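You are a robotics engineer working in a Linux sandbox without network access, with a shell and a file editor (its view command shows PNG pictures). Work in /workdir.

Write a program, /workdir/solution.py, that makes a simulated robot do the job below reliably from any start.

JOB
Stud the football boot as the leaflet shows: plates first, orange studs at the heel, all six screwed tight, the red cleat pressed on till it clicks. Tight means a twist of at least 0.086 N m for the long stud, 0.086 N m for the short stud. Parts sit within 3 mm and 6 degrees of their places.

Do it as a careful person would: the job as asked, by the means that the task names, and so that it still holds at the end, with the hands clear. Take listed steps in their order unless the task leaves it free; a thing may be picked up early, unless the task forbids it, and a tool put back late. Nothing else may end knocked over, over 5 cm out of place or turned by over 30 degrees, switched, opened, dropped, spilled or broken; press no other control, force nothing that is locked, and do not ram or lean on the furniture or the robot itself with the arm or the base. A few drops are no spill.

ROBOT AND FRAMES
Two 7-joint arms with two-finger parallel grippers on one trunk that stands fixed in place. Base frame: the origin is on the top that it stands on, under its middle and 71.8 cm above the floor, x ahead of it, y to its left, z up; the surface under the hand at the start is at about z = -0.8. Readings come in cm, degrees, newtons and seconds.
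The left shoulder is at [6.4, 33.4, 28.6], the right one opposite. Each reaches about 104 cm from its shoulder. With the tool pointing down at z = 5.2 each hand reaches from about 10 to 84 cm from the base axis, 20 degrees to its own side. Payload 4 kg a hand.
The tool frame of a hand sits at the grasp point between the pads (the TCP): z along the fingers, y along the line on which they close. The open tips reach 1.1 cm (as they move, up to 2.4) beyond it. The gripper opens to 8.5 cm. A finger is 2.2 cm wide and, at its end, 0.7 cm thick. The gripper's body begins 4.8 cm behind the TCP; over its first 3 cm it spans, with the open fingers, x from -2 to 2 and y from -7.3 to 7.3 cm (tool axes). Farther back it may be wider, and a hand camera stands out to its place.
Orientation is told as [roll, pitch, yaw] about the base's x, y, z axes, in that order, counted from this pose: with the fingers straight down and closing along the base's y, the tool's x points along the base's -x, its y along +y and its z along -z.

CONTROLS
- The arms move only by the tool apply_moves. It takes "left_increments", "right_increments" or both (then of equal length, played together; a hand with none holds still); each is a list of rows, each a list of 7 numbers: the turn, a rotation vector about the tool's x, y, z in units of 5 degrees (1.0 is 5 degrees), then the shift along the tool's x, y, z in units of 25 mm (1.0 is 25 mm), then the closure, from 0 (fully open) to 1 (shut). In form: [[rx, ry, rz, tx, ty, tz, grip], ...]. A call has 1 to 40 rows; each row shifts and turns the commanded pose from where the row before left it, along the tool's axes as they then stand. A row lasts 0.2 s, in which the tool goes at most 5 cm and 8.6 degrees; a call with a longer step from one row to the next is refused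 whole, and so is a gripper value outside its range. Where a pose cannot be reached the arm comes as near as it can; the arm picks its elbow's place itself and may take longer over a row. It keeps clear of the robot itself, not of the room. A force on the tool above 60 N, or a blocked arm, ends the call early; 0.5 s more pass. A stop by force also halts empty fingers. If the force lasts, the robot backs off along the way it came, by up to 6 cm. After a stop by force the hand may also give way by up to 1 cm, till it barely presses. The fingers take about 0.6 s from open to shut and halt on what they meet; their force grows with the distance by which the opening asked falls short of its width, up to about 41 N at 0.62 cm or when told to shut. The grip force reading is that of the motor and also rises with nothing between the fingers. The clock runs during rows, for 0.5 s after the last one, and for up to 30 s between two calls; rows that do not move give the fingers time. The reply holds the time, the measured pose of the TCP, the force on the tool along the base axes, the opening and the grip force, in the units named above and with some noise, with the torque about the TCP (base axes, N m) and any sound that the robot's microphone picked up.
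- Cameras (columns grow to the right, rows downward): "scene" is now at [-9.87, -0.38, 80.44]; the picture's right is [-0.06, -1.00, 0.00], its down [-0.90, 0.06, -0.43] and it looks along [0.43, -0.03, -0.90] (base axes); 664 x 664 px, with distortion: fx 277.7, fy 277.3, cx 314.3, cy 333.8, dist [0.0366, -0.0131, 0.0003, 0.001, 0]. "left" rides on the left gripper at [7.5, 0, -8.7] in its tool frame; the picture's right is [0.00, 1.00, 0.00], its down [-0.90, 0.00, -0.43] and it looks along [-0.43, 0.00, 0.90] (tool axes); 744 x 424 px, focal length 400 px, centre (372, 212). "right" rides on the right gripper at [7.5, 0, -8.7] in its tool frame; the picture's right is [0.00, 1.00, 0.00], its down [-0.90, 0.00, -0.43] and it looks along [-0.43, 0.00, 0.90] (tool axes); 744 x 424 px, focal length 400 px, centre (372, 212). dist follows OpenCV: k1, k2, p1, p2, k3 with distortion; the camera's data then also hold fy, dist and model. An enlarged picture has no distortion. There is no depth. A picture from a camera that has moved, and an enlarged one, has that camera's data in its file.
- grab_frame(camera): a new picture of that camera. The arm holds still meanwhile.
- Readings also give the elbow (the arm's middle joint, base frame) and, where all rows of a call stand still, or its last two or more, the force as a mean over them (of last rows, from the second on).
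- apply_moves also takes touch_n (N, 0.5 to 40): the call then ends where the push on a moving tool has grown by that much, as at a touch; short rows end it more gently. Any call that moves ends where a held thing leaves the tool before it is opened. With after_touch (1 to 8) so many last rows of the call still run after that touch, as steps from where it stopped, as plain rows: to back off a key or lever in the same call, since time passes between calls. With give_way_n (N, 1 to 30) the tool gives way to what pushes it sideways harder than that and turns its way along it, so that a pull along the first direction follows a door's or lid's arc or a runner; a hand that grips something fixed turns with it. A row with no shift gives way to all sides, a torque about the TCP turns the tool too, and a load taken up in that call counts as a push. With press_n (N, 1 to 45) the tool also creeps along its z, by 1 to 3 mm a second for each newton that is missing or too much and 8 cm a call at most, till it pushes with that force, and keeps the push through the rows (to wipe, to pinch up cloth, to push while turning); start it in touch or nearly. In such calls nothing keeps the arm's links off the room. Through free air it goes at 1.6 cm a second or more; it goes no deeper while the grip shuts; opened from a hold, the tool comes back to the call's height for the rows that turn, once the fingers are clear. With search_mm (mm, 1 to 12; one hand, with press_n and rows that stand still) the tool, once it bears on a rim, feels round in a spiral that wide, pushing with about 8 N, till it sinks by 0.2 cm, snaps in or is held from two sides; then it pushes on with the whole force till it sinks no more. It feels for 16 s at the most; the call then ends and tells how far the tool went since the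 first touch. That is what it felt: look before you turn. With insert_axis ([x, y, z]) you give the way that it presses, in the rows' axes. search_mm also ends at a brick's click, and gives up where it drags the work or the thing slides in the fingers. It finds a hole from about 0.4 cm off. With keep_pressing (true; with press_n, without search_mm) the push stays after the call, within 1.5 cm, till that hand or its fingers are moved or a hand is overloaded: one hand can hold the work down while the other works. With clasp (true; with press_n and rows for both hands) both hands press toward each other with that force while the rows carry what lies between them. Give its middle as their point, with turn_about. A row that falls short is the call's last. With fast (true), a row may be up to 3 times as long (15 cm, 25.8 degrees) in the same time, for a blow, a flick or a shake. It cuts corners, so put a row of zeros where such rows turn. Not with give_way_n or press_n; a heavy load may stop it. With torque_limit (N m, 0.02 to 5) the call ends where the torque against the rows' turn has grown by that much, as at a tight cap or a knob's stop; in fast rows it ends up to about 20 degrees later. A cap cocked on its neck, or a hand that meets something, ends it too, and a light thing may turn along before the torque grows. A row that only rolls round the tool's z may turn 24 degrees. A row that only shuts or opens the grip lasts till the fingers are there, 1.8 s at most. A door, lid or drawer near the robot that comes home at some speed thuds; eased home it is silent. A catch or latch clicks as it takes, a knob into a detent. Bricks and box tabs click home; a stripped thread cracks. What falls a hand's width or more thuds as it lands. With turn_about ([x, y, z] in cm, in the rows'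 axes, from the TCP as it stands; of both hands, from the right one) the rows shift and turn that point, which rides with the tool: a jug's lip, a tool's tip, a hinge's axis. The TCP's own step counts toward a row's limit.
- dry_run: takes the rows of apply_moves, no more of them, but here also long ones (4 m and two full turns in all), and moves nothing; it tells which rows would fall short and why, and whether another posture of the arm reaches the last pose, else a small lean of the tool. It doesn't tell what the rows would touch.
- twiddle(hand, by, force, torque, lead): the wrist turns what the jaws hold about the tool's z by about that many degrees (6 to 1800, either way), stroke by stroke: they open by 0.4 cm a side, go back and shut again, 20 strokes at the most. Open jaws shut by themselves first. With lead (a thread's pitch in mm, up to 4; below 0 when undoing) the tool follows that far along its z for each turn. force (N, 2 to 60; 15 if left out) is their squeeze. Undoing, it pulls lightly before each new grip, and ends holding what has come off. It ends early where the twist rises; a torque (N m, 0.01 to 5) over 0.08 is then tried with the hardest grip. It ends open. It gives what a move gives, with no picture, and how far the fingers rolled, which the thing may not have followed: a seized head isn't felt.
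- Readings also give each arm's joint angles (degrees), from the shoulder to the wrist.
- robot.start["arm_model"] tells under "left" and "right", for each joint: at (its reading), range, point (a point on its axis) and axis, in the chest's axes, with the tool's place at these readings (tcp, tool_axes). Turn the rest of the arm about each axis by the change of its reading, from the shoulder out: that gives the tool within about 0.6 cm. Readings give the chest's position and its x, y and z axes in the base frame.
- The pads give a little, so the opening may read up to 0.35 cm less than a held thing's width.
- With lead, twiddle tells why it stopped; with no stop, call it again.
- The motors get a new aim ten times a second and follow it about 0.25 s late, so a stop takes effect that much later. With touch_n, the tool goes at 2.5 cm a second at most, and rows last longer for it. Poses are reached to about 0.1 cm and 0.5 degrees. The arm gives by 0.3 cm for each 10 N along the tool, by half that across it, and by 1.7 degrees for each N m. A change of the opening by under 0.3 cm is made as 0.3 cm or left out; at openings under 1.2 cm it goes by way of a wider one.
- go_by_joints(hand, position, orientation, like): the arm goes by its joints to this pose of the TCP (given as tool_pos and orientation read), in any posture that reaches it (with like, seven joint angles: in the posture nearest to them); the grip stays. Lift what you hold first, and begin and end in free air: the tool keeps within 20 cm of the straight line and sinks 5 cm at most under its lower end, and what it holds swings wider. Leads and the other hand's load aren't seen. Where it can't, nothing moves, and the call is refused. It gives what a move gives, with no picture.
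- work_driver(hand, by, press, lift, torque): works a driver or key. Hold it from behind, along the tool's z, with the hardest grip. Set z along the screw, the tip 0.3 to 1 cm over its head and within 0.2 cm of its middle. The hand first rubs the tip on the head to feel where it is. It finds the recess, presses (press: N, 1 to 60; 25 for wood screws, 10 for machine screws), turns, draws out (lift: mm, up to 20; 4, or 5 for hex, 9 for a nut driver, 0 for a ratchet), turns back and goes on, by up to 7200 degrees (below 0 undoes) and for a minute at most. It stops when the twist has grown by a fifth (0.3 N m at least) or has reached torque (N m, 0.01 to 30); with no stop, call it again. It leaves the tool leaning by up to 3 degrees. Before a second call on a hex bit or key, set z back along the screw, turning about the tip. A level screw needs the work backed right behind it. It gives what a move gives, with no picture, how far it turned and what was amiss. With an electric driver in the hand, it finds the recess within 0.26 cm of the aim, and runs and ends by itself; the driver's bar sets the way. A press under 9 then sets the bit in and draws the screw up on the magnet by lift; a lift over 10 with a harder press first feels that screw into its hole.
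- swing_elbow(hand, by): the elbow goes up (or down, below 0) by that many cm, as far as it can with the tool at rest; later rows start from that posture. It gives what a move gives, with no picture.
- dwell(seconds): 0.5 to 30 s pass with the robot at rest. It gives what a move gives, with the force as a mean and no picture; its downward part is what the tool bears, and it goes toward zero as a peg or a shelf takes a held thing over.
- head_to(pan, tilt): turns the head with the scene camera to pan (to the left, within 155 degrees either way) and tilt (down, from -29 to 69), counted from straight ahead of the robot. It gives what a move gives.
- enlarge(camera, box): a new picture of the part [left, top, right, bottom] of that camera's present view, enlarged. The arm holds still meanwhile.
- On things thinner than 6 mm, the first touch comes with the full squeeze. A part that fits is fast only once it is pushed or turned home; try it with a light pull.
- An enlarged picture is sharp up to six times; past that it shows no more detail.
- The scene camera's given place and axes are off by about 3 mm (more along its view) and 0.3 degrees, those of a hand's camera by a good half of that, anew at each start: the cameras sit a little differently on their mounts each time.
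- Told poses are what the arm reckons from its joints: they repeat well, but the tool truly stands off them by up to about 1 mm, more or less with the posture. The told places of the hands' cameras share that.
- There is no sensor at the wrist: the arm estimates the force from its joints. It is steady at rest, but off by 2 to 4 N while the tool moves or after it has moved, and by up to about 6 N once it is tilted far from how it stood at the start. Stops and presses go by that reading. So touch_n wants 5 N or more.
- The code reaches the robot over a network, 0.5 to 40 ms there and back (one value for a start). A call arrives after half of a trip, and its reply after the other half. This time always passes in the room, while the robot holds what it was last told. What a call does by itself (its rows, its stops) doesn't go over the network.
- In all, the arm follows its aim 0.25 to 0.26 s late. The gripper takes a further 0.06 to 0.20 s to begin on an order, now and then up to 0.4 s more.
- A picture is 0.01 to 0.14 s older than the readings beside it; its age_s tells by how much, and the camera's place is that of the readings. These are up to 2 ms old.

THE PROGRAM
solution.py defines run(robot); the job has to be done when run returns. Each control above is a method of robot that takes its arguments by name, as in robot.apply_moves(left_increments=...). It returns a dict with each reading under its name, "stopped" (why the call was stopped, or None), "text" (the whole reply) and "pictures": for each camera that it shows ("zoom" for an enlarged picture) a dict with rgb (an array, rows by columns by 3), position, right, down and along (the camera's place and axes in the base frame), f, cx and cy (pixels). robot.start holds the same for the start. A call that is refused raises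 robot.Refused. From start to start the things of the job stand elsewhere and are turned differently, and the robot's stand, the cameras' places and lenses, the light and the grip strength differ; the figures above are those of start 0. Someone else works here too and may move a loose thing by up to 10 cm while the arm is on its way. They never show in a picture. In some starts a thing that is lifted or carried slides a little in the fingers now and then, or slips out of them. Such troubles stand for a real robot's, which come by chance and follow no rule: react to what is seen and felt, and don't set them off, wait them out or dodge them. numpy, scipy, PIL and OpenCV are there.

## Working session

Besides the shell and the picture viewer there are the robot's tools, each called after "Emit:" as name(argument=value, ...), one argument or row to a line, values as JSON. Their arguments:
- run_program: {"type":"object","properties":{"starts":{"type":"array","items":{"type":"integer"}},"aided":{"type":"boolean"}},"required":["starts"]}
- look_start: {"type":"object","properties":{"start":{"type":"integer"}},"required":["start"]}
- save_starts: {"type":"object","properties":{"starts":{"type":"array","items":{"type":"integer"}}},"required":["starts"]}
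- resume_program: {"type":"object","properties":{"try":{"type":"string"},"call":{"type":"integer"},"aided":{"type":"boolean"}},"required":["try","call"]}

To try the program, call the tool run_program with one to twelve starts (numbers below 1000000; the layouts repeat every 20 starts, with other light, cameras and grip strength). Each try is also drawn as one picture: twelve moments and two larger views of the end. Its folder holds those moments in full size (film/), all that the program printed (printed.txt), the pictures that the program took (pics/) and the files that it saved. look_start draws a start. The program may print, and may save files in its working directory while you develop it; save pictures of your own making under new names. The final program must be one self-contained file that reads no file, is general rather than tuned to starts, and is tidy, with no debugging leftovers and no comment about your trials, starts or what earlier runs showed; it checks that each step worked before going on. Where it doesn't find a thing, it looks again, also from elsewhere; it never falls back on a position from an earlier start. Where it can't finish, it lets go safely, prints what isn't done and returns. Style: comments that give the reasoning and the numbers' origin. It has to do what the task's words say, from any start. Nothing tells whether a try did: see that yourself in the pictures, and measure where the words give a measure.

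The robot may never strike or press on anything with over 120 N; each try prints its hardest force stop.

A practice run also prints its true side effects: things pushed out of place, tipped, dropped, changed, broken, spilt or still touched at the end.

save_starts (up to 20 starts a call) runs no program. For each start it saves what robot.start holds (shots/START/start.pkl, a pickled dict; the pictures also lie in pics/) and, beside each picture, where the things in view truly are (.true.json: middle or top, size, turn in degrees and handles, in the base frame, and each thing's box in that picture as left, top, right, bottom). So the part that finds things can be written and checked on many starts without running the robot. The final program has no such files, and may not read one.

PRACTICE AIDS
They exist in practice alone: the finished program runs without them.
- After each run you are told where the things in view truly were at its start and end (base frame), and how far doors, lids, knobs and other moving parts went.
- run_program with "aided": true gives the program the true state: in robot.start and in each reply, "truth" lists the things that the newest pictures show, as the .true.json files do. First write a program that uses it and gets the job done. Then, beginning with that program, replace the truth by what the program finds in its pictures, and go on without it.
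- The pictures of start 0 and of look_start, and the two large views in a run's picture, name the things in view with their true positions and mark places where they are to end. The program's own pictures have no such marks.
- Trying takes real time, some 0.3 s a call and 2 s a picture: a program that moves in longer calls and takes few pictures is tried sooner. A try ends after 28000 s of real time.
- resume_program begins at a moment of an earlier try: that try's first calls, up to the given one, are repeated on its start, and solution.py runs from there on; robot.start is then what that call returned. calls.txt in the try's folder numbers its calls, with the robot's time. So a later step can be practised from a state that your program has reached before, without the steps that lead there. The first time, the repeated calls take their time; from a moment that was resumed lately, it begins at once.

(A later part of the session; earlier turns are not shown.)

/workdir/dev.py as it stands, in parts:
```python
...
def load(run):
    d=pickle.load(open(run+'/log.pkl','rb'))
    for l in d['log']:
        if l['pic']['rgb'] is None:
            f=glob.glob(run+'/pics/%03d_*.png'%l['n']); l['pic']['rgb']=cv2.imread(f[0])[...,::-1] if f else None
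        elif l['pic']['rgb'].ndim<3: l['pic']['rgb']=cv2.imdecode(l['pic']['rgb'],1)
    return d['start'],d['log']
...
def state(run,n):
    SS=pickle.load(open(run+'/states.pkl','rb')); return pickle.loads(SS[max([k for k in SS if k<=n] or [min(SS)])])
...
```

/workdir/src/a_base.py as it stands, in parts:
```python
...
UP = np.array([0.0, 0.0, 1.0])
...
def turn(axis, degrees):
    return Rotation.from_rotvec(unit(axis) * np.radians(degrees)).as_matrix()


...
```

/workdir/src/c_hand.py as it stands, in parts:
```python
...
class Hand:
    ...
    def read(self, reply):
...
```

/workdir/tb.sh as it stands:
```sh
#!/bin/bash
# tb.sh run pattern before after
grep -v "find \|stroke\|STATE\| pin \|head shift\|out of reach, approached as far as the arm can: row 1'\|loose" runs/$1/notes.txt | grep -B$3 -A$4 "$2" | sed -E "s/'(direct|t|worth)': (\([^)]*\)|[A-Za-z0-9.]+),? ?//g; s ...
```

Emit:
run_program(
  starts=[219,211,214,118,205,201,202,207],
  aided=true,
)

```text
start 219: the program ran to its end; ended at 2228 s after 1291 calls; force stops 0; side effects: none; picture: runs/030_start219/film.png
truly, at the start (base frame, cm): football boot middle [25.3, 6.0, 7.8], turned -88.0 degrees; black stud plate middle [29.1, 25.1, 2.3], turned -94.0 degrees; blue stud plate middle [34.6, 32.8, 2.3], turned -94.0 degrees; green stud plate middle [24.6, 33.4, 2.3], turned -94.0 degrees; long stud middle [21.2, -28.6, 0.6], turned 16.0 degrees; long stud middle [39.8, -10.5, 0.6], turned 99.0 degrees; short stud middle [22.8, -23.5, 1.3], turned 121.0 degrees; short stud middle [36.8, -30.0, 0.5], turned 66.0 degrees; short stud middle [26.6, -12.0, 1.3], turned -9.0 degrees; short stud middle [31.4, -22.1, 1.3], turned 51.0 degrees; centre cleat middle [41.0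, -16.0, 0.7], turned -96.0 degrees; football boot leaflet middle [51.5, -17.4, 13.0], turned -90.0 degrees; boot stud board middle [28.7, -18.0, 0.2], turned -90.0 degrees; sticker middle [36.4, 9.5, -0.2], turned -80.0 degrees; right insole middle [62.1, 20.7, 0.4], turned 6.0 degrees; left insole middle [61.7, 21.7, 0.0], turned 8.0 degrees
truly, at the end (base frame, cm): football boot middle [25.3, 5.9, 7.8], turned -88.0 degrees; black stud plate middle [25.1, 14.8, 15.3], turned -88.0 degrees; blue stud plate middle [25.3, 2.8, 15.3], turned -87.0 degrees; green stud plate middle [25.7, -2.9, 15.3], turned -88.0 degrees; long stud middle [27.0, 14.8, 16.6], turned -177.0 degrees; long stud middle [23.1, 14.7, 16.6], turned 135.0 degrees; short stud middle [28.1, 2.8, 16.4], turned 115.0 degrees; short stud middle [22.7, 2.7, 16.4], turned 26.0 degrees; short stud middle [23.5, -2.9, 16.4], turned -155.0 degrees; centre cleat middle [25.3, 7.1, 15.6], turned -108.0 degrees; nail brush middle [40.2, 63.0, 1.5], turned -90.0 degrees; sponge middle [31.9, 62.5, 1.4]; bar of soap middle [21.1, 61.7, 2.2], turned -96.0 degrees; right trainer middle [41.4, 46.4, 4.5], turned -29.0 degrees; lamp head middle [70.3, 43.1, 33.8], turned to 2.0 degrees (shut 0.0, open 30.0); soap dish middle [21.1, 61.7, 1.0], turned -96.0 degrees
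truly, parts that move: lamp head turns from 0 (shut) to 30 (open) degrees: 0.1 at the start, 0.1 to 2 on the way, 2 at the end; lamp switch turns from 0 (shut) to 60 (open) degrees: 60 at the start, 60 to 60 on the way, 60 at the end; right desk drawer slides from 0 (shut) to 260 (open) mm: 0 at the start, 0 to 0 on the way, 0 at the end; left desk drawer slides from 0 (shut) to 260 (open) mm: 0 at the start, 0 to 0 on the way, 0 at the end
Trouble: the green plate slipped out of the fingers
Trouble: the blue plate slipped out of the fingers
Trouble: the fingers met something beside the black plate
Trouble: the black plate slipped out of the fingers
Trouble: the red cleat slipped out of the fingers
Trouble: the long stud slipped out of the fingers
Trouble: the long stud slipped out of the fingers
Trouble: the short stud slipped out of the fingers
Trouble: the short stud is no longer where it was
Trouble: the short stud slipped out of the fingers
Trouble: the short stud slipped out of the fingers
Trouble: the short stud slipped out of the fingers
Trouble: the fingers cannot get at the short stud
Trouble: the fingers cannot get at the short stud
Trouble: the fingers cannot get at the short stud
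Trouble: the fingers cannot get at the short stud
Trouble: the fingers cannot get at the short stud
Trouble: the fingers cannot get at the short stud
Trouble: the fingers cannot get at the short stud
Not done: the second short stud on the green plate (the fingers cannot get at the short stud).
clock 2227.9 real 2784 cpu 222

start 211: the program ran to its end; ended at 1516 s after 766 calls; force stops 1, the hardest at 60 N; side effects: none; picture: runs/030_start211/film.png
truly, at the start (base frame, cm): football boot middle [26.0, 7.2, 7.1], turned -97.0 degrees; black stud plate middle [29.4, 26.5, 1.6], turned -91.0 degrees; blue stud plate middle [34.6, 34.4, 1.6], turned -91.0 degrees; green stud plate middle [24.6, 34.6, 1.6], turned -91.0 degrees; long stud middle [19.4, -30.8, -0.2], turned -74.0 degrees; long stud middle [39.9, -10.5, -0.2], turned -88.0 degrees; short stud middle [22.2, -17.3, 0.6], turned -91.0 degrees; short stud middle [36.5, -22.6, 0.6], turned -48.0 degrees; short stud middle [21.4, -13.8, 0.6], turned 16.0 degrees; short stud middle [28.4, -20.6, 0.6], turned 168.0 degrees; centre cleat middle [33.2, -16.3, 0.6], turned 87.0 degrees; football boot leaflet middle [51.3, -17.2, 12.3], turned -93.0 degrees; sticker middle [36.6, 9.8, -1.0], turned -82.0 degrees; boot stud board middle [28.2, -17.5, -0.6], turned -91.0 degrees; stud plate board middle [29.5, 30.5, 0.0], turned -91.0 degrees
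truly, at the end (base frame, cm): football boot middle [26.0, 7.2, 7.1], turned -97.0 degrees; black stud plate middle [30.5, 20.7, -0.4], turned -8.0 degrees; blue stud plate middle [25.6, 4.0, 14.6], turned -97.0 degrees; green stud plate middle [24.9, -1.6, 14.6], turned -97.0 degrees; long stud middle [19.4, -30.8, -0.2], turned -74.0 degrees; long stud middle [39.9, -10.5, -0.2], turned -88.0 degrees; short stud middle [28.3, 3.7, 15.6], turned -29.0 degrees; short stud middle [22.8, -1.3, 15.6], turned -107.0 degrees; short stud middle [27.0, -1.8, 15.6], turned 18.0 degrees; short stud middle [22.9, 4.3, 15.6], turned 124.0 degrees; centre cleat middle [30.3, 1.6, 1.5], turned 73.0 degrees; lamp head middle [69.2, 48.4, 33.4], turned to 0.1 degrees (shut 0.0, open 30.0); nail brush middle [41.8, 63.2, 0.7], turned -91.0 degrees; sponge middle [33.8, 62.9, 0.6]; bar of soap middle [21.6, 61.3, 1.4], turned -91.0 degrees; right trainer middle [42.5, 46.6, 3.8], turned -30.0 degrees
truly, parts that move: lamp head turns from 0 (shut) to 30 (open) degrees: 0.1 at the start, 0.1 to 0.1 on the way, 0.1 at the end; left desk drawer slides from 0 (shut) to 260 (open) mm: 0 at the start, 0 to 0 on the way, 0 at the end; right desk drawer slides from 0 (shut) to 260 (open) mm: 0 at the start, 0 to 0 on the way, 0 at the end; lamp switch turns from 0 (shut) to 60 (open) degrees: 60 at the start, 60 to 60 on the way, 60 at the end
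Trouble: the green plate slipped out of the fingers
Trouble: the blue plate slipped out of the fingers
Trouble: the black plate slipped out of the fingers
Trouble: the fingers cannot get at the black plate
Trouble: the fingers cannot get at the black plate
Trouble: the fingers cannot get at the black plate
Trouble: the fingers cannot get at the black plate
Trouble: the fingers cannot get at the black plate
Trouble: the fingers cannot get at the black plate
Trouble: the fingers cannot get at the black plate
Trouble: the red cleat slipped out of the fingers
Trouble: the fingers cannot get at the red cleat
Trouble: the fingers cannot get at the red cleat
Trouble: the fingers cannot get at the red cleat
Trouble: the fingers cannot get at the red cleat
Trouble: the fingers cannot get at the red cleat
Trouble: the fingers cannot get at the red cleat
Trouble: the fingers cannot get at the red cleat
Trouble: the short stud slipped out of the fingers
Trouble: the short stud slipped out of the fingers
Trouble: the short stud slipped out of the fingers
Trouble: the short stud slipped out of the fingers
Trouble: the short stud is no longer where it was
Not done: the black plate (the fingers cannot get at the black plate).
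Not done: the red cleat (the fingers cannot get at the red cleat).
Not done: the first long stud on the black plate (its plate is missing).
Not done: the second long stud on the black plate (its plate is missing).
clock 1515.6 real 1800 cpu 325

start 214: the program ran to its end; ended at 1374 s after 718 calls; force stops 0; side effects: none; picture: runs/030_start214/film.png
truly, at the start (base frame, cm): football boot middle [28.2, 5.2, 7.4], turned -91.0 degrees; black stud plate middle [33.2, 23.8, 1.9], turned -88.0 degrees; blue stud plate middle [37.8, 32.0, 1.9], turned -88.0 degrees; green stud plate middle [27.8, 31.6, 1.9], turned -88.0 degrees; long stud middle [31.5, -33.2, 0.3], turned 134.0 degrees; long stud middle [37.3, -10.4, 1.1], turned 12.0 degrees; short stud middle [30.2, -20.4, 0.9], turned 120.0 degrees; short stud middle [38.8, -29.9, 0.4], turned -19.0 degrees; short stud middle [27.1, -11.6, 0.9], turned 28.0 degrees; short stud middle [33.8, -15.6, 0.9], turned -121.0 degrees; centre cleat middle [40.6, -25.6, 0.9], turned -117.0 degrees; football boot leaflet middle [54.9, -15.1, 12.6], turned -90.0 degrees; sticker middle [39.3, 8.0, -0.6], turned -79.0 degrees; boot stud board middle [32.4, -19.7, -0.3], turned -88.0 degrees; right insole middle [64.8, 19.9, 0.0], turned 8.0 degrees; left insole middle [64.3, 20.8, -0.4], turned 10.0 degrees
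truly, at the end (base frame, cm): football boot middle [28.2, 5.2, 7.4], turned -91.0 degrees; black stud plate middle [31.8, 18.6, -0.1], turned 115.0 degrees; blue stud plate middle [28.1, 1.9, 14.9], turned -91.0 degrees; green stud plate middle [27.9, -3.7, 14.9], turned -91.0 degrees; long stud middle [31.5, -33.2, 0.3], turned 134.0 degrees; long stud middle [37.5, -10.6, 1.1], turned 12.0 degrees; short stud middle [31.4, -6.9, 0.1], turned 119.0 degrees; short stud middle [25.9, -3.6, 16.0], turned -47.0 degrees; short stud middle [30.8, 1.9, 16.0], turned 67.0 degrees; short stud middle [25.4, 2.0, 16.0], turned -157.0 degrees; centre cleat middle [28.2, 6.4, 15.2], turned 103.0 degrees; nail brush middle [41.7, 61.6, 1.0], turned -88.0 degrees; sponge middle [33.7, 60.9, 1.0]; bar of soap middle [21.9, 60.0, 1.8], turned -96.0 degrees; soap dish middle [21.9, 60.0, 0.5], turned -96.0 degrees; right trainer middle [43.3, 45.0, 4.1], turned -27.0 degrees
truly, parts that move: lamp head turns from 0 (shut) to 30 (open) degrees: 0.1 at the start, 0.1 to 12.4 on the way, 12.4 at the end; left desk drawer slides from 0 (shut) to 260 (open) mm: 0 at the start, 0 to 0 on the way, 0 at the end; right desk drawer slides from 0 (shut) to 260 (open) mm: 0 at the start, 0 to 0 on the way, 0 at the end; lamp switch turns from 0 (shut) to 60 (open) degrees: 60 at the start, 60 to 60 on the way, 60 at the end; insole ball turns from -50 (shut) to 65 (open) degrees: -0 at the start, -0 to -0 on the way, -0 at the end
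Trouble: the green plate slipped out of the fingers
Trouble: the fingers cannot get at the green plate
Trouble: the fingers cannot get at the green plate
Trouble: the fingers cannot get at the green plate
Trouble: the blue plate slipped out of the fingers
Trouble: the black plate slipped out of the fingers
Trouble: the fingers cannot get at the black plate
Trouble: the fingers cannot get at the black plate
Trouble: the fingers cannot get at the black plate
Trouble: the fingers cannot get at the black plate
Trouble: the fingers cannot get at the black plate
Trouble: the fingers cannot get at the black plate
Trouble: the fingers cannot get at the black plate
Trouble: the red cleat slipped out of the fingers
Trouble: the short stud slipped out of the fingers
Trouble: the short stud slipped out of the fingers
Trouble: the short stud slipped out of the fingers
Trouble: the fingers cannot get at the short stud
Trouble: the fingers cannot get at the short stud
Trouble: the fingers cannot get at the short stud
Trouble: the fingers cannot get at the short stud
Trouble: the fingers cannot get at the short stud
Trouble: the fingers cannot get at the short stud
Trouble: the fingers cannot get at the short stud
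Trouble: the fingers cannot get at the short stud
Not done: the black plate (the fingers cannot get at the black plate).
Not done: the first long stud on the black plate (its plate is missing).
Not done: the second long stud on the black plate (its plate is missing).
Not done: the second short stud on the green plate (the fingers cannot get at the short stud).
clock 1373.8 real 1774 cpu 275

start 118: the program ran to its end; ended at 1398 s after 804 calls; force stops 0; side effects: none; picture: runs/030_start118/film.png
truly, at the start (base frame, cm): football boot middle [26.3, 7.1, 7.3], turned -90.0 degrees; black stud plate middle [29.4, 25.6, 1.8], turned -92.0 degrees; blue stud plate middle [34.7, 33.4, 1.8], turned -92.0 degrees; green stud plate middle [24.7, 33.7, 1.8], turned -92.0 degrees; long stud middle [23.7, -27.5, 1.0], turned 2.0 degrees; long stud middle [34.2, -12.6, 1.0], turned -92.0 degrees; short stud middle [21.9, -21.7, 0.8], turned 174.0 degrees; short stud middle [37.3, -27.8, 0.8], turned -21.0 degrees; short stud middle [22.2, -12.2, 0.8], turned -92.0 degrees; short stud middle [27.9, -14.0, 0.8], turned 153.0 degrees; centre cleat middle [38.8, -19.2, 0.5], turned 169.0 degrees; football boot leaflet middle [50.8, -18.6, 12.5], turned -92.0 degrees; boot stud board middle [28.0, -18.4, -0.4], turned -92.0 degrees; sticker middle [36.6, 8.8, -0.8], turned -82.0 degrees; stud plate board middle [29.6, 29.6, 0.2], turned -92.0 degrees
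truly, at the end (base frame, cm): football boot middle [26.3, 7.0, 7.3], turned -89.0 degrees; black stud plate middle [27.8, -27.4, 0.6], turned 50.0 degrees; blue stud plate middle [26.5, 3.8, 14.8], turned -89.0 degrees; green stud plate middle [30.4, 21.0, 0.2], turned -92.0 degrees; long stud middle [23.7, -27.5, 1.0], turned 2.0 degrees; long stud middle [34.2, -12.6, 1.0], turned -92.0 degrees; short stud middle [23.7, 3.8, 15.8], turned 154.0 degrees; short stud middle [29.1, 3.9, 15.8], turned -112.0 degrees; short stud middle [21.2, -4.8, 0.1], turned 90.0 degrees; short stud middle [29.0, -4.6, 0.1], turned -145.0 degrees; centre cleat middle [26.3, 8.2, 15.0], turned -177.0 degrees; sponge middle [34.1, 61.9, 0.8]; nail brush middle [42.1, 62.2, 0.9], turned -92.0 degrees; lamp head middle [69.4, 47.2, 33.6], turned to 0.1 degrees (shut 0.0, open 30.0); bar of soap middle [21.3, 62.8, 1.7], turned -90.0 degrees; right trainer middle [42.7, 45.5, 4.0], turned -31.0 degrees
truly, parts that move: lamp head turns from 0 (shut) to 30 (open) degrees: 0.1 at the start, 0.1 to 0.1 on the way, 0.1 at the end; lamp switch turns from 0 (shut) to 60 (open) degrees: 60 at the start, 60 to 60 on the way, 60 at the end; left desk drawer slides from 0 (shut) to 260 (open) mm: 0 at the start, 0 to 0 on the way, 0 at the end; right desk drawer slides from 0 (shut) to 260 (open) mm: 0 at the start, 0 to 0 on the way, 0 at the end; insole ball turns from -50 (shut) to 65 (open) degrees: -0 at the start, -0 to -0 on the way, -0 at the end
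Trouble: the green plate slipped out of the fingers
Trouble: the fingers cannot get at the green plate
Trouble: the fingers cannot get at the green plate
Trouble: the fingers cannot get at the green plate
Trouble: the blue plate slipped out of the fingers
Trouble: the black plate slipped out of the fingers
Trouble: the fingers cannot get at the black plate
Trouble: the fingers cannot get at the black plate
Trouble: the fingers missed the black plate
Trouble: the fingers met something beside the green plate
Trouble: the fingers met something beside the green plate
Trouble: the fingers met something beside the green plate
Trouble: the fingers met something beside the green plate
Trouble: the fingers cannot get at the black plate
Trouble: the fingers missed the black plate
Trouble: the fingers missed the black plate
Trouble: the fingers missed the black plate
Trouble: the red cleat slipped out of the fingers
Trouble: the short stud slipped out of the fingers
Trouble: the short stud slipped out of the fingers
Not done: the green plate (the fingers met something beside the green plate).
Not done: the black plate (the fingers missed the black plate).
Not done: the first long stud on the black plate (its plate is missing).
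Not done: the second long stud on the black plate (its plate is missing).
Not done: the first short stud on the green plate (its plate is missing).
Not done: the second short stud on the green plate (its plate is missing).
clock 1397.7 real 1629 cpu 167

start 205: the program ran to its end; ended at 1380 s after 761 calls; force stops 2, the hardest at 60 N; side effects: boot stud toe a on the floor; picture: runs/030_start205/film.png
truly, at the start (base frame, cm): football boot middle [24.2, -0.2, 8.0], turned -100.0 degrees; black stud plate middle [28.3, 18.5, 2.5], turned -94.0 degrees; blue stud plate middle [33.9, 26.1, 2.5], turned -94.0 degrees; green stud plate middle [24.0, 26.9, 2.5], turned -94.0 degrees; long stud middle [22.8, -32.4, 1.7], turned 171.0 degrees; long stud middle [37.3, -24.0, 0.8], turned -93.0 degrees; short stud middle [17.3, -28.5, 1.5], turned -79.0 degrees; short stud middle [32.3, -33.4, 1.5], turned 119.0 degrees; short stud middle [19.5, -18.9, 1.5], turned -94.0 degrees; short stud middle [26.3, -30.7, 1.5], turned 93.0 degrees; centre cleat middle [34.8, -28.3, 1.5], turned -36.0 degrees; football boot leaflet middle [47.8, -26.6, 13.2], turned -94.0 degrees; boot stud board middle [25.1, -25.4, 0.3], turned -94.0 degrees
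truly, at the end (base frame, cm): football boot middle [24.2, -0.2, 8.0], turned -100.0 degrees; black stud plate middle [27.1, 12.1, 0.9], turned -117.0 degrees; blue stud plate middle [23.7, -3.4, 15.5], turned -100.0 degrees; green stud plate middle [28.6, 12.2, 0.5], turned -102.0 degrees; long stud middle [22.8, -32.3, 1.7], turned 170.0 degrees; long stud middle [37.3, -24.0, 0.8], turned -93.0 degrees; short stud middle [21.0, -3.0, 16.6], turned -124.0 degrees; short stud middle [26.4, -3.8, 16.6], turned -122.0 degrees; short stud middle [-42.8, -98.3, -70.2], turned -40.0 degrees; short stud middle [30.8, -15.3, 0.8], turned -56.0 degrees; centre cleat middle [24.4, 1.0, 15.8], turned 115.0 degrees; sponge middle [34.5, 54.7, 1.6]; nail brush middle [42.6, 54.5, 1.6], turned -94.0 degrees; bar of soap middle [20.1, 54.4, 2.4], turned -92.0 degrees; soap dish middle [20.1, 54.4, 1.1], turned -92.0 degrees; right trainer middle [41.0, 36.9, 4.7], turned -33.0 degrees
truly, parts that move: lamp head turns from 0 (shut) to 30 (open) degrees: 0.1 at the start, 0.1 to 0.1 on the way, 0.1 at the end; right desk drawer slides from 0 (shut) to 260 (open) mm: 0 at the start, 0 to 0 on the way, 0 at the end; left desk drawer slides from 0 (shut) to 260 (open) mm: 0 at the start, 0 to 0 on the way, 0 at the end; lamp switch turns from 0 (shut) to 60 (open) degrees: 60 at the start, 60 to 60 on the way, 60 at the end
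Trouble: the green plate slipped out of the fingers
Trouble: the fingers cannot get at the green plate
Trouble: the fingers cannot get at the green plate
Trouble: the fingers cannot get at the green plate
Trouble: the blue plate slipped out of the fingers
Trouble: the fingers met something beside the blue plate
Trouble: the fingers met something beside the blue plate
Trouble: the fingers met something beside the blue plate
Trouble: the black plate slipped out of the fingers
Trouble: the black plate is no longer where it was
Trouble: the fingers missed the black plate
Trouble: the left hand was stopped on its way
Trouble: the green plate is no longer where it was
Trouble: the green plate is no longer where it was
Trouble: the fingers missed the green plate
Trouble: the green plate is no longer where it was
Trouble: the left hand was stopped on its way
Trouble: the fingers cannot get at the black plate
Trouble: the left hand was stopped on its way
Trouble: the black plate is no longer where it was
Trouble: the red cleat slipped out of the fingers
Trouble: the short stud slipped out of the fingers
Trouble: the short stud slipped out of the fingers
Not done: the green plate (the green plate is no longer where it was).
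Not done: the black plate (the black plate is no longer where it was).
Not done: the first long stud on the black plate (its plate is missing).
Not done: the second long stud on the black plate (its plate is missing).
Not done: the first short stud on the green plate (its plate is missing).
Not done: the second short stud on the green plate (its plate is missing).
clock 1380.0 real 1678 cpu 195

start 201: the program ran to its end; ended at 1898 s after 1050 calls; force stops 0; side effects: lamp was pushed out of place; picture: runs/030_start201/film.png
truly, at the start (base frame, cm): football boot middle [23.5, 3.2, 8.0], turned -85.0 degrees; black stud plate middle [26.3, 21.7, 2.5], turned -88.0 degrees; blue stud plate middle [31.1, 29.9, 2.5], turned -88.0 degrees; green stud plate middle [21.1, 29.5, 2.5], turned -88.0 degrees; long stud middle [27.6, -34.8, 0.9], turned -16.0 degrees; long stud middle [34.1, -14.6, 1.7], turned -85.0 degrees; short stud middle [23.0, -18.9, 1.5], turned -18.0 degrees; short stud middle [38.5, -31.6, 0.7], turned 170.0 degrees; short stud middle [25.4, -13.6, 1.5], turned 153.0 degrees; short stud middle [28.6, -21.1, 1.5], turned -85.0 degrees; centre cleat middle [33.5, -23.3, 1.5], turned -170.0 degrees; football boot leaflet middle [51.6, -24.3, 13.2], turned -87.0 degrees; sticker middle [34.0, 7.0, -0.1], turned -76.0 degrees; boot stud board middle [28.6, -21.1, 0.3], turned -85.0 degrees; right insole middle [58.7, 20.3, 0.5], turned 11.0 degrees; left insole middle [58.1, 21.1, 0.1], turned 13.0 degrees
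truly, at the end (base frame, cm): football boot middle [23.5, 3.1, 8.0], turned -85.0 degrees; black stud plate middle [22.7, 11.9, 15.5], turned -86.0 degrees; blue stud plate middle [23.7, -0.1, 15.5], turned -85.0 degrees; green stud plate middle [24.3, -5.7, 15.5], turned -85.0 degrees; long stud middle [20.9, 11.7, 16.8], turned -11.0 degrees; long stud middle [11.3, -24.1, 0.7], turned 45.0 degrees; short stud middle [27.9, -8.7, 0.7], turned -24.0 degrees; short stud middle [22.2, -5.8, 16.5], turned 140.0 degrees; short stud middle [26.5, 0.2, 16.5], turned -154.0 degrees; short stud middle [21.1, -0.3, 16.5], turned 159.0 degrees; centre cleat middle [23.4, 4.3, 15.7], turned 173.0 degrees; lamp switch middle [66.8, 46.3, 40.4], turned to 60.0 degrees (shut 0.0, open 60.0); lamp head middle [65.7, 43.5, 31.8], turned to 18.2 degrees (shut 0.0, open 30.0); nail brush middle [33.3, 60.6, 1.6], turned -85.0 degrees; sponge middle [25.6, 59.7, 1.5]; wash bowl middle [51.6, 55.8, 4.4], turned -85.0 degrees
truly, parts that move: lamp head turns from 0 (shut) to 30 (open) degrees: 0.1 at the start, 0.1 to 18.2 on the way, 18.2 at the end; lamp switch turns from 0 (shut) to 60 (open) degrees: 60 at the start, 60 to 60 on the way, 60 at the end; right desk drawer slides from 0 (shut) to 260 (open) mm: 0 at the start, 0 to 0 on the way, 0 at the end; left desk drawer slides from 0 (shut) to 260 (open) mm: 0 at the start, 0 to 0 on the way, 0 at the end; insole ball turns from -50 (shut) to 65 (open) degrees: -0 at the start, -0 to -0 on the way, -0 at the end; insole ball turns from -50 (shut) to 65 (open) degrees: -0 at the start, -0 to -0 on the way, -0 at the end; insole ball turns from -50 (shut) to 65 (open) degrees: -0 at the start, -0 to -0 on the way, -0 at the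 end
Trouble: the green plate slipped out of the fingers
Trouble: the blue plate slipped out of the fingers
Trouble: the fingers met something beside the blue plate
Trouble: the fingers met something beside the blue plate
Trouble: the fingers met something beside the blue plate
Trouble: the black plate slipped out of the fingers
Trouble: the red cleat slipped out of the fingers
Trouble: the long stud slipped out of the fingers
Trouble: the left hand was stopped on its way
Trouble: the left hand was stopped on its way
Trouble: the left hand was stopped on its way
Trouble: the left hand was stopped on its way
Trouble: the short stud slipped out of the fingers
Trouble: the short stud slipped out of the fingers
Trouble: the short stud slipped out of the fingers
Trouble: the fingers cannot get at the short stud
Trouble: the fingers cannot get at the short stud
Trouble: the fingers met something beside the short stud
Trouble: the fingers cannot get at the short stud
Trouble: the left hand was stopped on its way
Trouble: the left hand was stopped on its way
Trouble: the left hand was stopped on its way
Trouble: the left hand was stopped on its way
Trouble: the fingers cannot get at the short stud
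Trouble: the fingers cannot get at the short stud
Trouble: the fingers cannot get at the short stud
Trouble: the fingers cannot get at the short stud
Not done: the second long stud on the black plate (the left hand was stopped on its way).
Not done: the second short stud on the green plate (the fingers cannot get at the short stud).
clock 1898.0 real 2278 cpu 265

start 202: the program ran to its end; ended at 1105 s after 607 calls; force stops 0; side effects: none; picture: runs/030_start202/film.png
truly, at the start (base frame, cm): football boot middle [27.5, 6.1, 8.1], turned -103.0 degrees; black stud plate middle [33.0, 24.8, 2.5], turned -97.0 degrees; blue stud plate middle [39.0, 32.1, 2.5], turned -97.0 degrees; green stud plate middle [29.0, 33.3, 2.5], turned -97.0 degrees; long stud middle [19.0, -30.8, 1.0], turned -142.0 degrees; long stud middle [32.9, -12.9, 1.8], turned -61.0 degrees; short stud middle [22.8, -20.8, 1.5], turned -175.0 degrees; short stud middle [35.2, -28.4, 1.5], turned 54.0 degrees; short stud middle [24.0, -16.3, 1.5], turned -22.0 degrees; short stud middle [29.9, -20.0, 1.5], turned 40.0 degrees; centre cleat middle [33.6, -19.7, 1.6], turned -97.0 degrees; football boot leaflet middle [50.2, -21.7, 13.2], turned -99.0 degrees; boot stud board middle [27.7, -18.9, 0.4], turned -97.0 degrees; sticker middle [38.7, 7.4, 0.0], turned -87.0 degrees
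truly, at the end (base frame, cm): football boot middle [27.5, 6.1, 8.1], turned -103.0 degrees; black stud plate middle [33.7, 21.8, 1.3], turned 81.0 degrees; blue stud plate middle [26.8, 3.0, 15.5], turned -103.0 degrees; green stud plate middle [33.7, 18.7, 0.5], turned -92.0 degrees; long stud middle [19.0, -30.8, 1.0], turned -142.0 degrees; long stud middle [32.8, -12.9, 1.8], turned -61.0 degrees; short stud middle [29.4, 2.4, 16.6], turned 143.0 degrees; short stud middle [35.2, -28.4, 1.5], turned 53.0 degrees; short stud middle [25.7, -13.2, 1.5], turned -76.0 degrees; short stud middle [24.1, 3.6, 16.6], turned 6.0 degrees; centre cleat middle [27.8, 7.3, 15.8], turned 79.0 degrees; bar of soap middle [26.6, 62.4, 2.4], turned -103.0 degrees; sponge middle [40.9, 60.6, 1.6]; nail brush middle [48.9, 60.1, 1.7], turned -97.0 degrees; soap dish middle [26.6, 62.4, 1.2], turned -103.0 degrees; black tin lid middle [27.9, 47.5, 1.7], turned -65.0 degrees
truly, parts that move: right desk drawer slides from 0 (shut) to 260 (open) mm: 0 at the start, 0 to 0 on the way, 0 at the end; lamp head turns from 0 (shut) to 30 (open) degrees: 0.1 at the start, 0.1 to 0.1 on the way, 0.1 at the end; left desk drawer slides from 0 (shut) to 260 (open) mm: 0 at the start, 0 to 0 on the way, 0 at the end; lamp switch turns from 0 (shut) to 60 (open) degrees: 60 at the start, 60 to 60 on the way, 60 at the end; insole ball turns from -50 (shut) to 65 (open) degrees: -0 at the start, -0 to -0 on the way, -0 at the end
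Trouble: the green plate slipped out of the fingers
Trouble: the fingers cannot get at the green plate
Trouble: the fingers cannot get at the green plate
Trouble: the fingers cannot get at the green plate
Trouble: the blue plate slipped out of the fingers
Trouble: the black plate slipped out of the fingers
Trouble: the fingers cannot get at the black plate
Trouble: the fingers cannot get at the black plate
Trouble: the fingers cannot get at the black plate
Trouble: the fingers cannot get at the green plate
Trouble: the fingers cannot get at the green plate
Trouble: the fingers cannot get at the green plate
Trouble: the fingers cannot get at the green plate
Trouble: the fingers cannot get at the black plate
Trouble: the fingers cannot get at the black plate
Trouble: the fingers cannot get at the black plate
Trouble: the fingers cannot get at the black plate
Trouble: the red cleat slipped out of the fingers
Trouble: the short stud slipped out of the fingers
Trouble: the short stud slipped out of the fingers
Not done: the green plate (the fingers cannot get at the green plate).
Not done: the black plate (the fingers cannot get at the black plate).
Not done: the first long stud on the black plate (its plate is missing).
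Not done: the second long stud on the black plate (its plate is missing).
Not done: the first short stud on the green plate (its plate is missing).
Not done: the second short stud on the green plate (its plate is missing).
clock 1104.8 real 1330 cpu 160

start 207: the program ran to its end; ended at 1204 s after 677 calls; force stops 0; side effects: none; picture: runs/030_start207/film.png
truly, at the start (base frame, cm): football boot middle [30.0, 2.0, 7.8], turned -91.0 degrees; black stud plate middle [32.1, 20.2, 2.3], turned -92.0 degrees; blue stud plate middle [37.3, 28.0, 2.3], turned -92.0 degrees; green stud plate middle [27.3, 28.3, 2.3], turned -92.0 degrees; long stud middle [23.9, -27.5, 1.5], turned -137.0 degrees; long stud middle [40.9, -16.9, 1.5], turned 121.0 degrees; short stud middle [25.4, -23.0, 1.3], turned -91.0 degrees; short stud middle [37.2, -29.2, 1.3], turned -91.0 degrees; short stud middle [28.5, -19.1, 1.3], turned -91.0 degrees; short stud middle [31.4, -23.1, 1.3], turned -91.0 degrees; centre cleat middle [37.0, -20.8, 1.3], turned 149.0 degrees; football boot leaflet middle [53.5, -18.6, 13.0], turned -90.0 degrees; right insole middle [65.5, 15.0, 0.4], turned 5.0 degrees; left insole middle [65.0, 15.9, -0.1], turned 7.0 degrees; boot stud board middle [31.4, -23.1, 0.1], turned -91.0 degrees; yellow toothbrush middle [56.1, 25.1, 0.5], turned -6.0 degrees
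truly, at the end (base frame, cm): football boot middle [30.0, 2.0, 7.8], turned -91.0 degrees; black stud plate middle [30.9, 15.3, 0.8], turned -65.0 degrees; blue stud plate middle [36.1, 14.1, 0.3], turned -93.0 degrees; green stud plate middle [29.9, -6.8, 15.3], turned 90.0 degrees; long stud middle [23.9, -27.5, 1.5], turned -137.0 degrees; long stud middle [40.9, -16.9, 1.5], turned 121.0 degrees; short stud middle [20.9, -11.9, 0.5], turned 131.0 degrees; short stud middle [37.2, -29.2, 1.3], turned -91.0 degrees; short stud middle [27.8, -6.8, 16.3], turned 25.0 degrees; short stud middle [32.0, -6.8, 16.3], turned -1.0 degrees; centre cleat middle [30.0, 3.2, 15.5], turned 10.0 degrees; sponge middle [34.7, 57.5, 1.3]; nail brush middle [44.3, 57.7, 1.4], turned -91.0 degrees; bar of soap middle [21.5, 57.8, 2.2], turned -96.0 degrees; soap dish middle [21.5, 57.8, 0.9], turned -96.0 degrees; lamp head middle [71.8, 43.1, 34.1], turned to 0.1 degrees (shut 0.0, open 30.0)
truly, parts that move: lamp head turns from 0 (shut) to 30 (open) degrees: 0.1 at the start, 0.1 to 0.1 on the way, 0.1 at the end; left desk drawer slides from 0 (shut) to 260 (open) mm: 0 at the start, 0 to 0 on the way, 0 at the end; right desk drawer slides from 0 (shut) to 260 (open) mm: 0 at the start, 0 to 0 on the way, 0 at the end; lamp switch turns from 0 (shut) to 60 (open) degrees: 60 at the start, 60 to 60 on the way, 60 at the end
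Trouble: the green plate slipped out of the fingers
Trouble: the fingers met something beside the green plate
Trouble: the blue plate slipped out of the fingers
Trouble: the blue plate is no longer where it was
Trouble: the fingers met something beside the blue plate
Trouble: the blue plate is no longer where it was
Trouble: the black plate slipped out of the fingers
Trouble: the fingers cannot get at the black plate
Trouble: the fingers cannot get at the black plate
Trouble: the fingers cannot get at the black plate
Trouble: the fingers cannot get at the blue plate
Trouble: the fingers cannot get at the blue plate
Trouble: the fingers cannot get at the blue plate
Trouble: the fingers cannot get at the blue plate
Trouble: the fingers cannot get at the black plate
Trouble: the fingers cannot get at the black plate
Trouble: the fingers cannot get at the black plate
Trouble: the fingers cannot get at the black plate
Trouble: the red cleat slipped out of the fingers
Trouble: the short stud slipped out of the fingers
Trouble: the short stud slipped out of the fingers
Not done: the blue plate (the fingers cannot get at the blue plate).
Not done: the black plate (the fingers cannot get at the black plate).
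Not done: the first long stud on the black plate (its plate is missing).
Not done: the second long stud on the black plate (its plate is missing).
Not done: the first short stud on the blue plate (its plate is missing).
Not done: the second short stud on the blue plate (its plate is missing).
clock 1204.0 real 1425 cpu 167
```

```bash
cd /workdir && cat > t42.py <<'E'
exec(open('dev.py').read())
NM={'green':'green stud','blue ':'blue stud','black':'black stud','red c':'centre','long ':'long','short':'short'}
OUT=[]
for k in (219,211,214,118,205,201,202,207):
    run='runs/030_start%d'%k; L=pickle.load(open(run+'/log.pkl','rb'))['log']; N=open(run+'/notes.txt').read().split('\n')
    row=[]
    for i,l in enumerate(N):
        if ' DROP ' in l:
            n=int(l.split()[0]); kind=[x for x in N[i:] if 'slipped' in x][0].split('TROUBLE the ')[1][:5]
            S=state(run,n); b=S['places'][0]
            before=[x for x in L if x['n']<n and x['cam']=='scene'][-3]['truth']; after=[x for x in L if x['n']>n and x['cam']=='scene'][:3]+[x for x in L if x['n']>n and x['cam']!='scene'][:2]
            new=[t for a in after for t in a['truth'] or [] if t['name'].startswith(NM[kind]) and all(np.linalg.norm(np.array(t['centre'])-u['centre'])>0.5 for u in before)]
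            if not new: row.append(kind[:3]+' ?'); continue
            t=min(new,key=lambda t:t['centre'][2]); c=(t['centre']-b[:3])@turn(UP,b[3])+[0,0,14.93]
            row.append('%s(%.0f,%.0f,%.1f t%d)'%(kind[:3],*c,t['tilt']))
    print(k,*row)
E
python t42.py
```

```text
219 gre(-8,8,1.6 t19) blu(-18,12,1.4 t0) bla(-4,-14,0.6 t0) red(6,10,0.9 t0) lon(9,14,0.9 t90) lon(19,9,1.8 t0) sho(38,-0,0.7 t180) sho(20,3,1.5 t0) sho(24,8,1.5 t0) sho(-9,15,0.8 t90)
211 gre(-25,-5,2.7 t0) blu(-11,7,0.7 t0) bla(-13,3,0.7 t178) red(6,5,2.6 t0) sho(25,6,1.7 t0) sho(19,2,1.6 t0) sho(18,-2,1.6 t0) sho(21,-19,0.8 t90)
214 gre(-22,5,1.4 t0) blu(-5,8,1.8 t19) bla(-12,3,0.6 t176) red(21,12,1.6 t0) sho(18,3,1.7 t0) sho(13,4,0.9 t0) sho(17,-10,0.9 t0)
118 gre(-13,4,1.0 t22) blu(-19,10,1.4 t0) bla(-20,21,0.6 t180) red(3,13,1.1 t90) sho(13,3,0.9 t90) sho(13,-5,0.9 t90)
205 gre(-12,2,0.6 t0) blu(-13,7,0.9 t4) bla(-11,0,1.1 t168) red(23,2,1.9 t90) sho(15,9,0.9 t90) sho(109,-49,-70.1 t90)
201 gre(-17,4,3.7 t0) blu(-14,10,1.4 t0) bla(-17,1,1.5 t165) red ? lon(27,-14,0.8 t90) sho(23,4,1.6 t90) sho(13,3,0.8 t90) sho(17,5,1.6 t0)
202 gre(-13,3,0.4 t0) blu(-15,7,1.1 t13) bla(-16,2,1.2 t180) red(3,16,0.8 t123) sho(24,8,1.4 t0) sho(20,3,1.5 t0)
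207 gre(-12,12,0.6 t0) blu(-11,6,0.6 t0) bla(-12,1,1.1 t12) red(16,9,1.0 t123) sho(19,1,1.6 t0) sho(15,-9,0.8 t180)
```

```bash
cd /workdir && for k in 219 211 214 118 205 201 202 207; do echo "== $k"; grep -h "TEXT" runs/030_start$k/notes.txt | grep -v "left the tool\|heard: \(snap\|thud\)'\]\|row 1'\]" | cut -c1-230 | head -8; done
```

```text
== 219
== 211
43 98s TEXT ['stopped in row 40 (left hand): the force on the tool passed its limit at 60 N (the readings are from after the stop); the commanded pose is now the measured one']
== 214
== 118
== 205
305 575s TEXT ['stopped in row 10 (left hand): the force on the tool passed its limit at 60 N (the readings are from after the stop); the commanded pose is now the measured one']
488 932s TEXT ['stopped in row 10 (left hand): the force on the tool passed its limit at 60 N (the readings are from after the stop); the commanded pose is now the measured one']
712 1300s TEXT ['heard: thud, thud, thud']
== 201
548 942s TEXT ['left hand out of reach, approached as far as the arm can: row 4 (row 4: the arm would meet the other arm; short by 1.3 cm and 0.0 degrees)']
550 946s TEXT ['left hand out of reach, approached as far as the arm can: row 8 (row 8: joint 6 at its end (1 is at the shoulder); short by 2.0 cm and 2.0 degrees)']
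565 987s TEXT ['left hand out of reach, approached as far as the arm can: row 4 (row 4: the arm would meet the other arm; short by 1.5 cm and 0.0 degrees)']
567 991s TEXT ['left hand out of reach, approached as far as the arm can: row 8 (row 8: joint 6 at its end (1 is at the shoulder); short by 4.0 cm and 3.0 degrees)']
582 1032s TEXT ['left hand out of reach, approached as far as the arm can: row 4 (row 4: the arm would meet the other arm; short by 1.5 cm and 0.0 degrees)']
584 1037s TEXT ['left hand out of reach, approached as far as the arm can: row 8 (row 8: joint 6 at its end (1 is at the shoulder); short by 3.0 cm and 2.0 degrees)']
604 1084s TEXT ['left hand out of reach, approached as far as the arm can: row 4 (row 4: the arm would meet the other arm; short by 1.0 cm and 0.0 degrees)']
606 1088s TEXT ['left hand out of reach, approached as far as the arm can: row 14 (row 14: joint 6 at its end (1 is at the shoulder); short by 1.9 cm and 2.0 degrees)']
== 202
402 780s TEXT ['left hand out of reach, approached as far as the arm can: row 11 (row 11: joint 6 at its end (1 is at the shoulder); short by 0.6 cm and 0.0 degrees)']
== 207
```

```bash
cd /workdir && ./tb.sh 030_start201 "met something beside the blue" 4 0 180 | head -12;  ./tb.sh 030_start219 "met something beside" 4 0 180; ./tb.sh 030_start205 "met something beside" 3 0 180 | head -8; ./tb.sh 030_start118 "met something beside" 3 0 180 | head -8; ./tb.sh 030_start207 "met something beside\|no longer" 3 0 180
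```

```text
168 299s [1.62, 2, 1.62, 2, 1.61, 2, 1.6, 2, 1.6, 2, 1.57, 1, 1.44, 180]
168 299s blue plate [32.34 19.02 1.07] 0.0 0.69 0.95
168 299s grasp left [33.17 17.84 3.33] [-0.2 0.28 -0.94] [ 0.54 -0.77 -0.34] 5.49 1.8 {lean: -20, rest: -0.0, set_lean: -20.0, drop: 0, } 0.04, 0.29 [37.29, 11.03, 2.53], [-0.32, 0
172 311s near [32.37 18.95 1.28] [ 0.03 -0.07 0.02] 0.72 0.97
179 320s TROUBLE the fingers met something beside the blue plate
189 337s [1.59, 1, 1.57, 2, 1.57, 2, 1.57, 2, 1.57, 2, 1.57, 1, 1.45, 180]
189 337s blue plate [32.36 18.97 1.2 ] 0.0 0.76 0.95
189 337s grasp left [33.18 17.78 3.33] [-0.2 0.28 -0.94] [ 0.54 -0.77 -0.34] -0.93 1.8 {lean: -20, rest: -0.0, set_lean: -20.0, drop: 0, } 0.04, 0.24 [37.03, 10.61, 2.53], [-0.26, 
193 350s near [32.38 18.96 1.28] [ 0.02 -0. 0.02] 0.78 0.96
200 359s TROUBLE the fingers met something beside the blue plate
210 375s [1.66, 2, 1.65, 2, 1.64, 2, 1.64, 1, 1.64, 1, 1.63, 0, 1.42, 180]
210 375s blue plate [32.35 19.05 1.06] 0.0 0.67 0.95
236 439s [1.74, 2, 1.74, 2, 1.74, 2, 1.74, 2, 1.73, 2, 1.73, 2, 0.92, 83]
236 439s black plate [30.13 21.87 1.08] 0.0 0.86 0.87
236 439s grasp left [30.49 21.93 3.19] [-0.34 -0.06 -0.94] [ 0.93 0.15 -0.34] 16.3 3.6 {lean: -20, rest: 0, set_lean: 0, } 0.10, 1.89 [30.49, 21.93, 3.19], [-0.34, -0.06, -0.94]
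240 447s near [30.13 21.87 1.1 ] [ 0. -0.01 0.04] 0.76 0.93
247 455s TROUBLE the fingers met something beside the black plate
147 281s blue plate [33.55 12.76 0.63] 0.0 0.59 0.94
147 281s grasp left [33.57 12.94 2.87] [-0.02 -0.17 -0.98] [-0.11 -0.98 0.17] 16.63 1.8 {lean: 10, rest: 0, set_lean: 0, } 0.40, 0.50 [33.57, 12.94, 2.87], [-0.02, -0.17, -0.98]
151 292s near [33.51 12.74 0.47] [-0.04 -0.02 -0. ] 0.56 0.97
158 301s TROUBLE the fingers met something beside the blue plate
--
171 324s blue plate [33.64 12.65 0.83] 0.0 0.58 0.94
171 324s grasp left [33.66 12.83 2.87] [-0.02 -0.17 -0.98] [-0.11 -0.98 0.17] 10.64 1.8 {lean: 10, rest: 0, set_lean: 0, } 0.40, 0.50 [33.66, 12.83, 2.87], [-0.02, -0.17, -0.98]
175 335s near [33.6 12.64 0.56] [-0.05 -0.01 0.09] 0.33 0.95
352 664s green plate [30.44 20.86 0.2 ] 21.49 0.85 0.95
352 664s grasp left [30.49 22.15 1.97] [-0.02 -0.62 -0.78] [ 0.03 0.78 -0.62] 6.28 1.8 {lean: -60, rest: -0.0, set_lean: -40.0, drop: 0, } 0.08, 1.10 [40.52, 14.84, 1.91], [-0.6 , 
356 674s near [30.44 20.87 0.18] [-0. 0. 0.04] 0.73 0.95
363 682s TROUBLE the fingers met something beside the green plate
--
373 698s green plate [30.43 20.88 0.17] 21.39 0.84 0.95
373 698s grasp left [30.48 22.16 1.97] [-0.02 -0.62 -0.78] [ 0.03 0.78 -0.62] 0.29 1.8 {lean: -60, rest: -0.0, set_lean: -40.0, drop: 0, } 0.07, 1.12 [40.52, 14.83, 1.91], [-0.6 , 
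377 710s near [30.44 20.88 0.2 ] [0.01 0. 0.05] 0.85 0.96
89 176s green plate [42.36 14.81 0.24] 0.0 0.8 0.95
89 176s grasp left [42.36 14.81 2.23] [-0. -0. -1.] [ 1. 0.04 -0. ] 18.09 3.6 {lean: 0, rest: 0, set_lean: 0, } 0.09, 1.30 [42.36, 14.81, 2.23], [-0., -0., -1.]
93 183s near [42.35 14.85 0.16] [-0.02 0.03 -0.07] 0.64 0.96
100 192s TROUBLE the fingers met something beside the green plate
--
196 356s blue plate [35.99 14.04 0.19] 0.0 0.82 0.93
196 356s grasp left [36.06 14.97 2.07] [-0.05 -0.76 -0.64] [-0.04 -0.64 0.77] 4.09 1.8 {lean: 50, rest: 0.0, set_lean: 40.0, drop: 0, } 0.10, 0.29 [43.21, 9.68, 2.42], [-0.11, -0.6
200 369s near [36. 14.04 0.2 ] [ 0. -0. -0.03] 0.16 0.95
200 369s TROUBLE the blue plate is no longer where it was
--
212 391s blue plate [36.01 14.02 0.21] 0.0 0.83 0.93
212 391s grasp left [36.08 14.95 2.07] [-0.05 -0.76 -0.64] [-0.04 -0.64 0.77] -1.91 1.8 {lean: 50, rest: 0.0, set_lean: 40.0, drop: 0, } 0.10, 0.29 [43.21, 9.67, 2.42], [-0.11, -0.
216 406s near [36.02 14.02 0.22] [ 0.01 -0. -0.01] 0.35 0.96
223 414s TROUBLE the fingers met something beside the blue plate
--
236 438s blue plate [36.06 14.07 0.22] 0.0 0.83 0.93
236 438s grasp left [36.12 14.99 2.07] [-0.05 -0.76 -0.64] [-0.04 -0.64 0.77] -7.91 1.8 {lean: 50, rest: 0.0, set_lean: 40.0, drop: 0, } 0.10, 0.29 [43.21, 9.67, 2.42], [-0.11, -0.
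240 452s near [36.06 14.06 0.23] [ 0. -0. -0.] 0.18 0.95
240 452s TROUBLE the blue plate is no longer where it was
```

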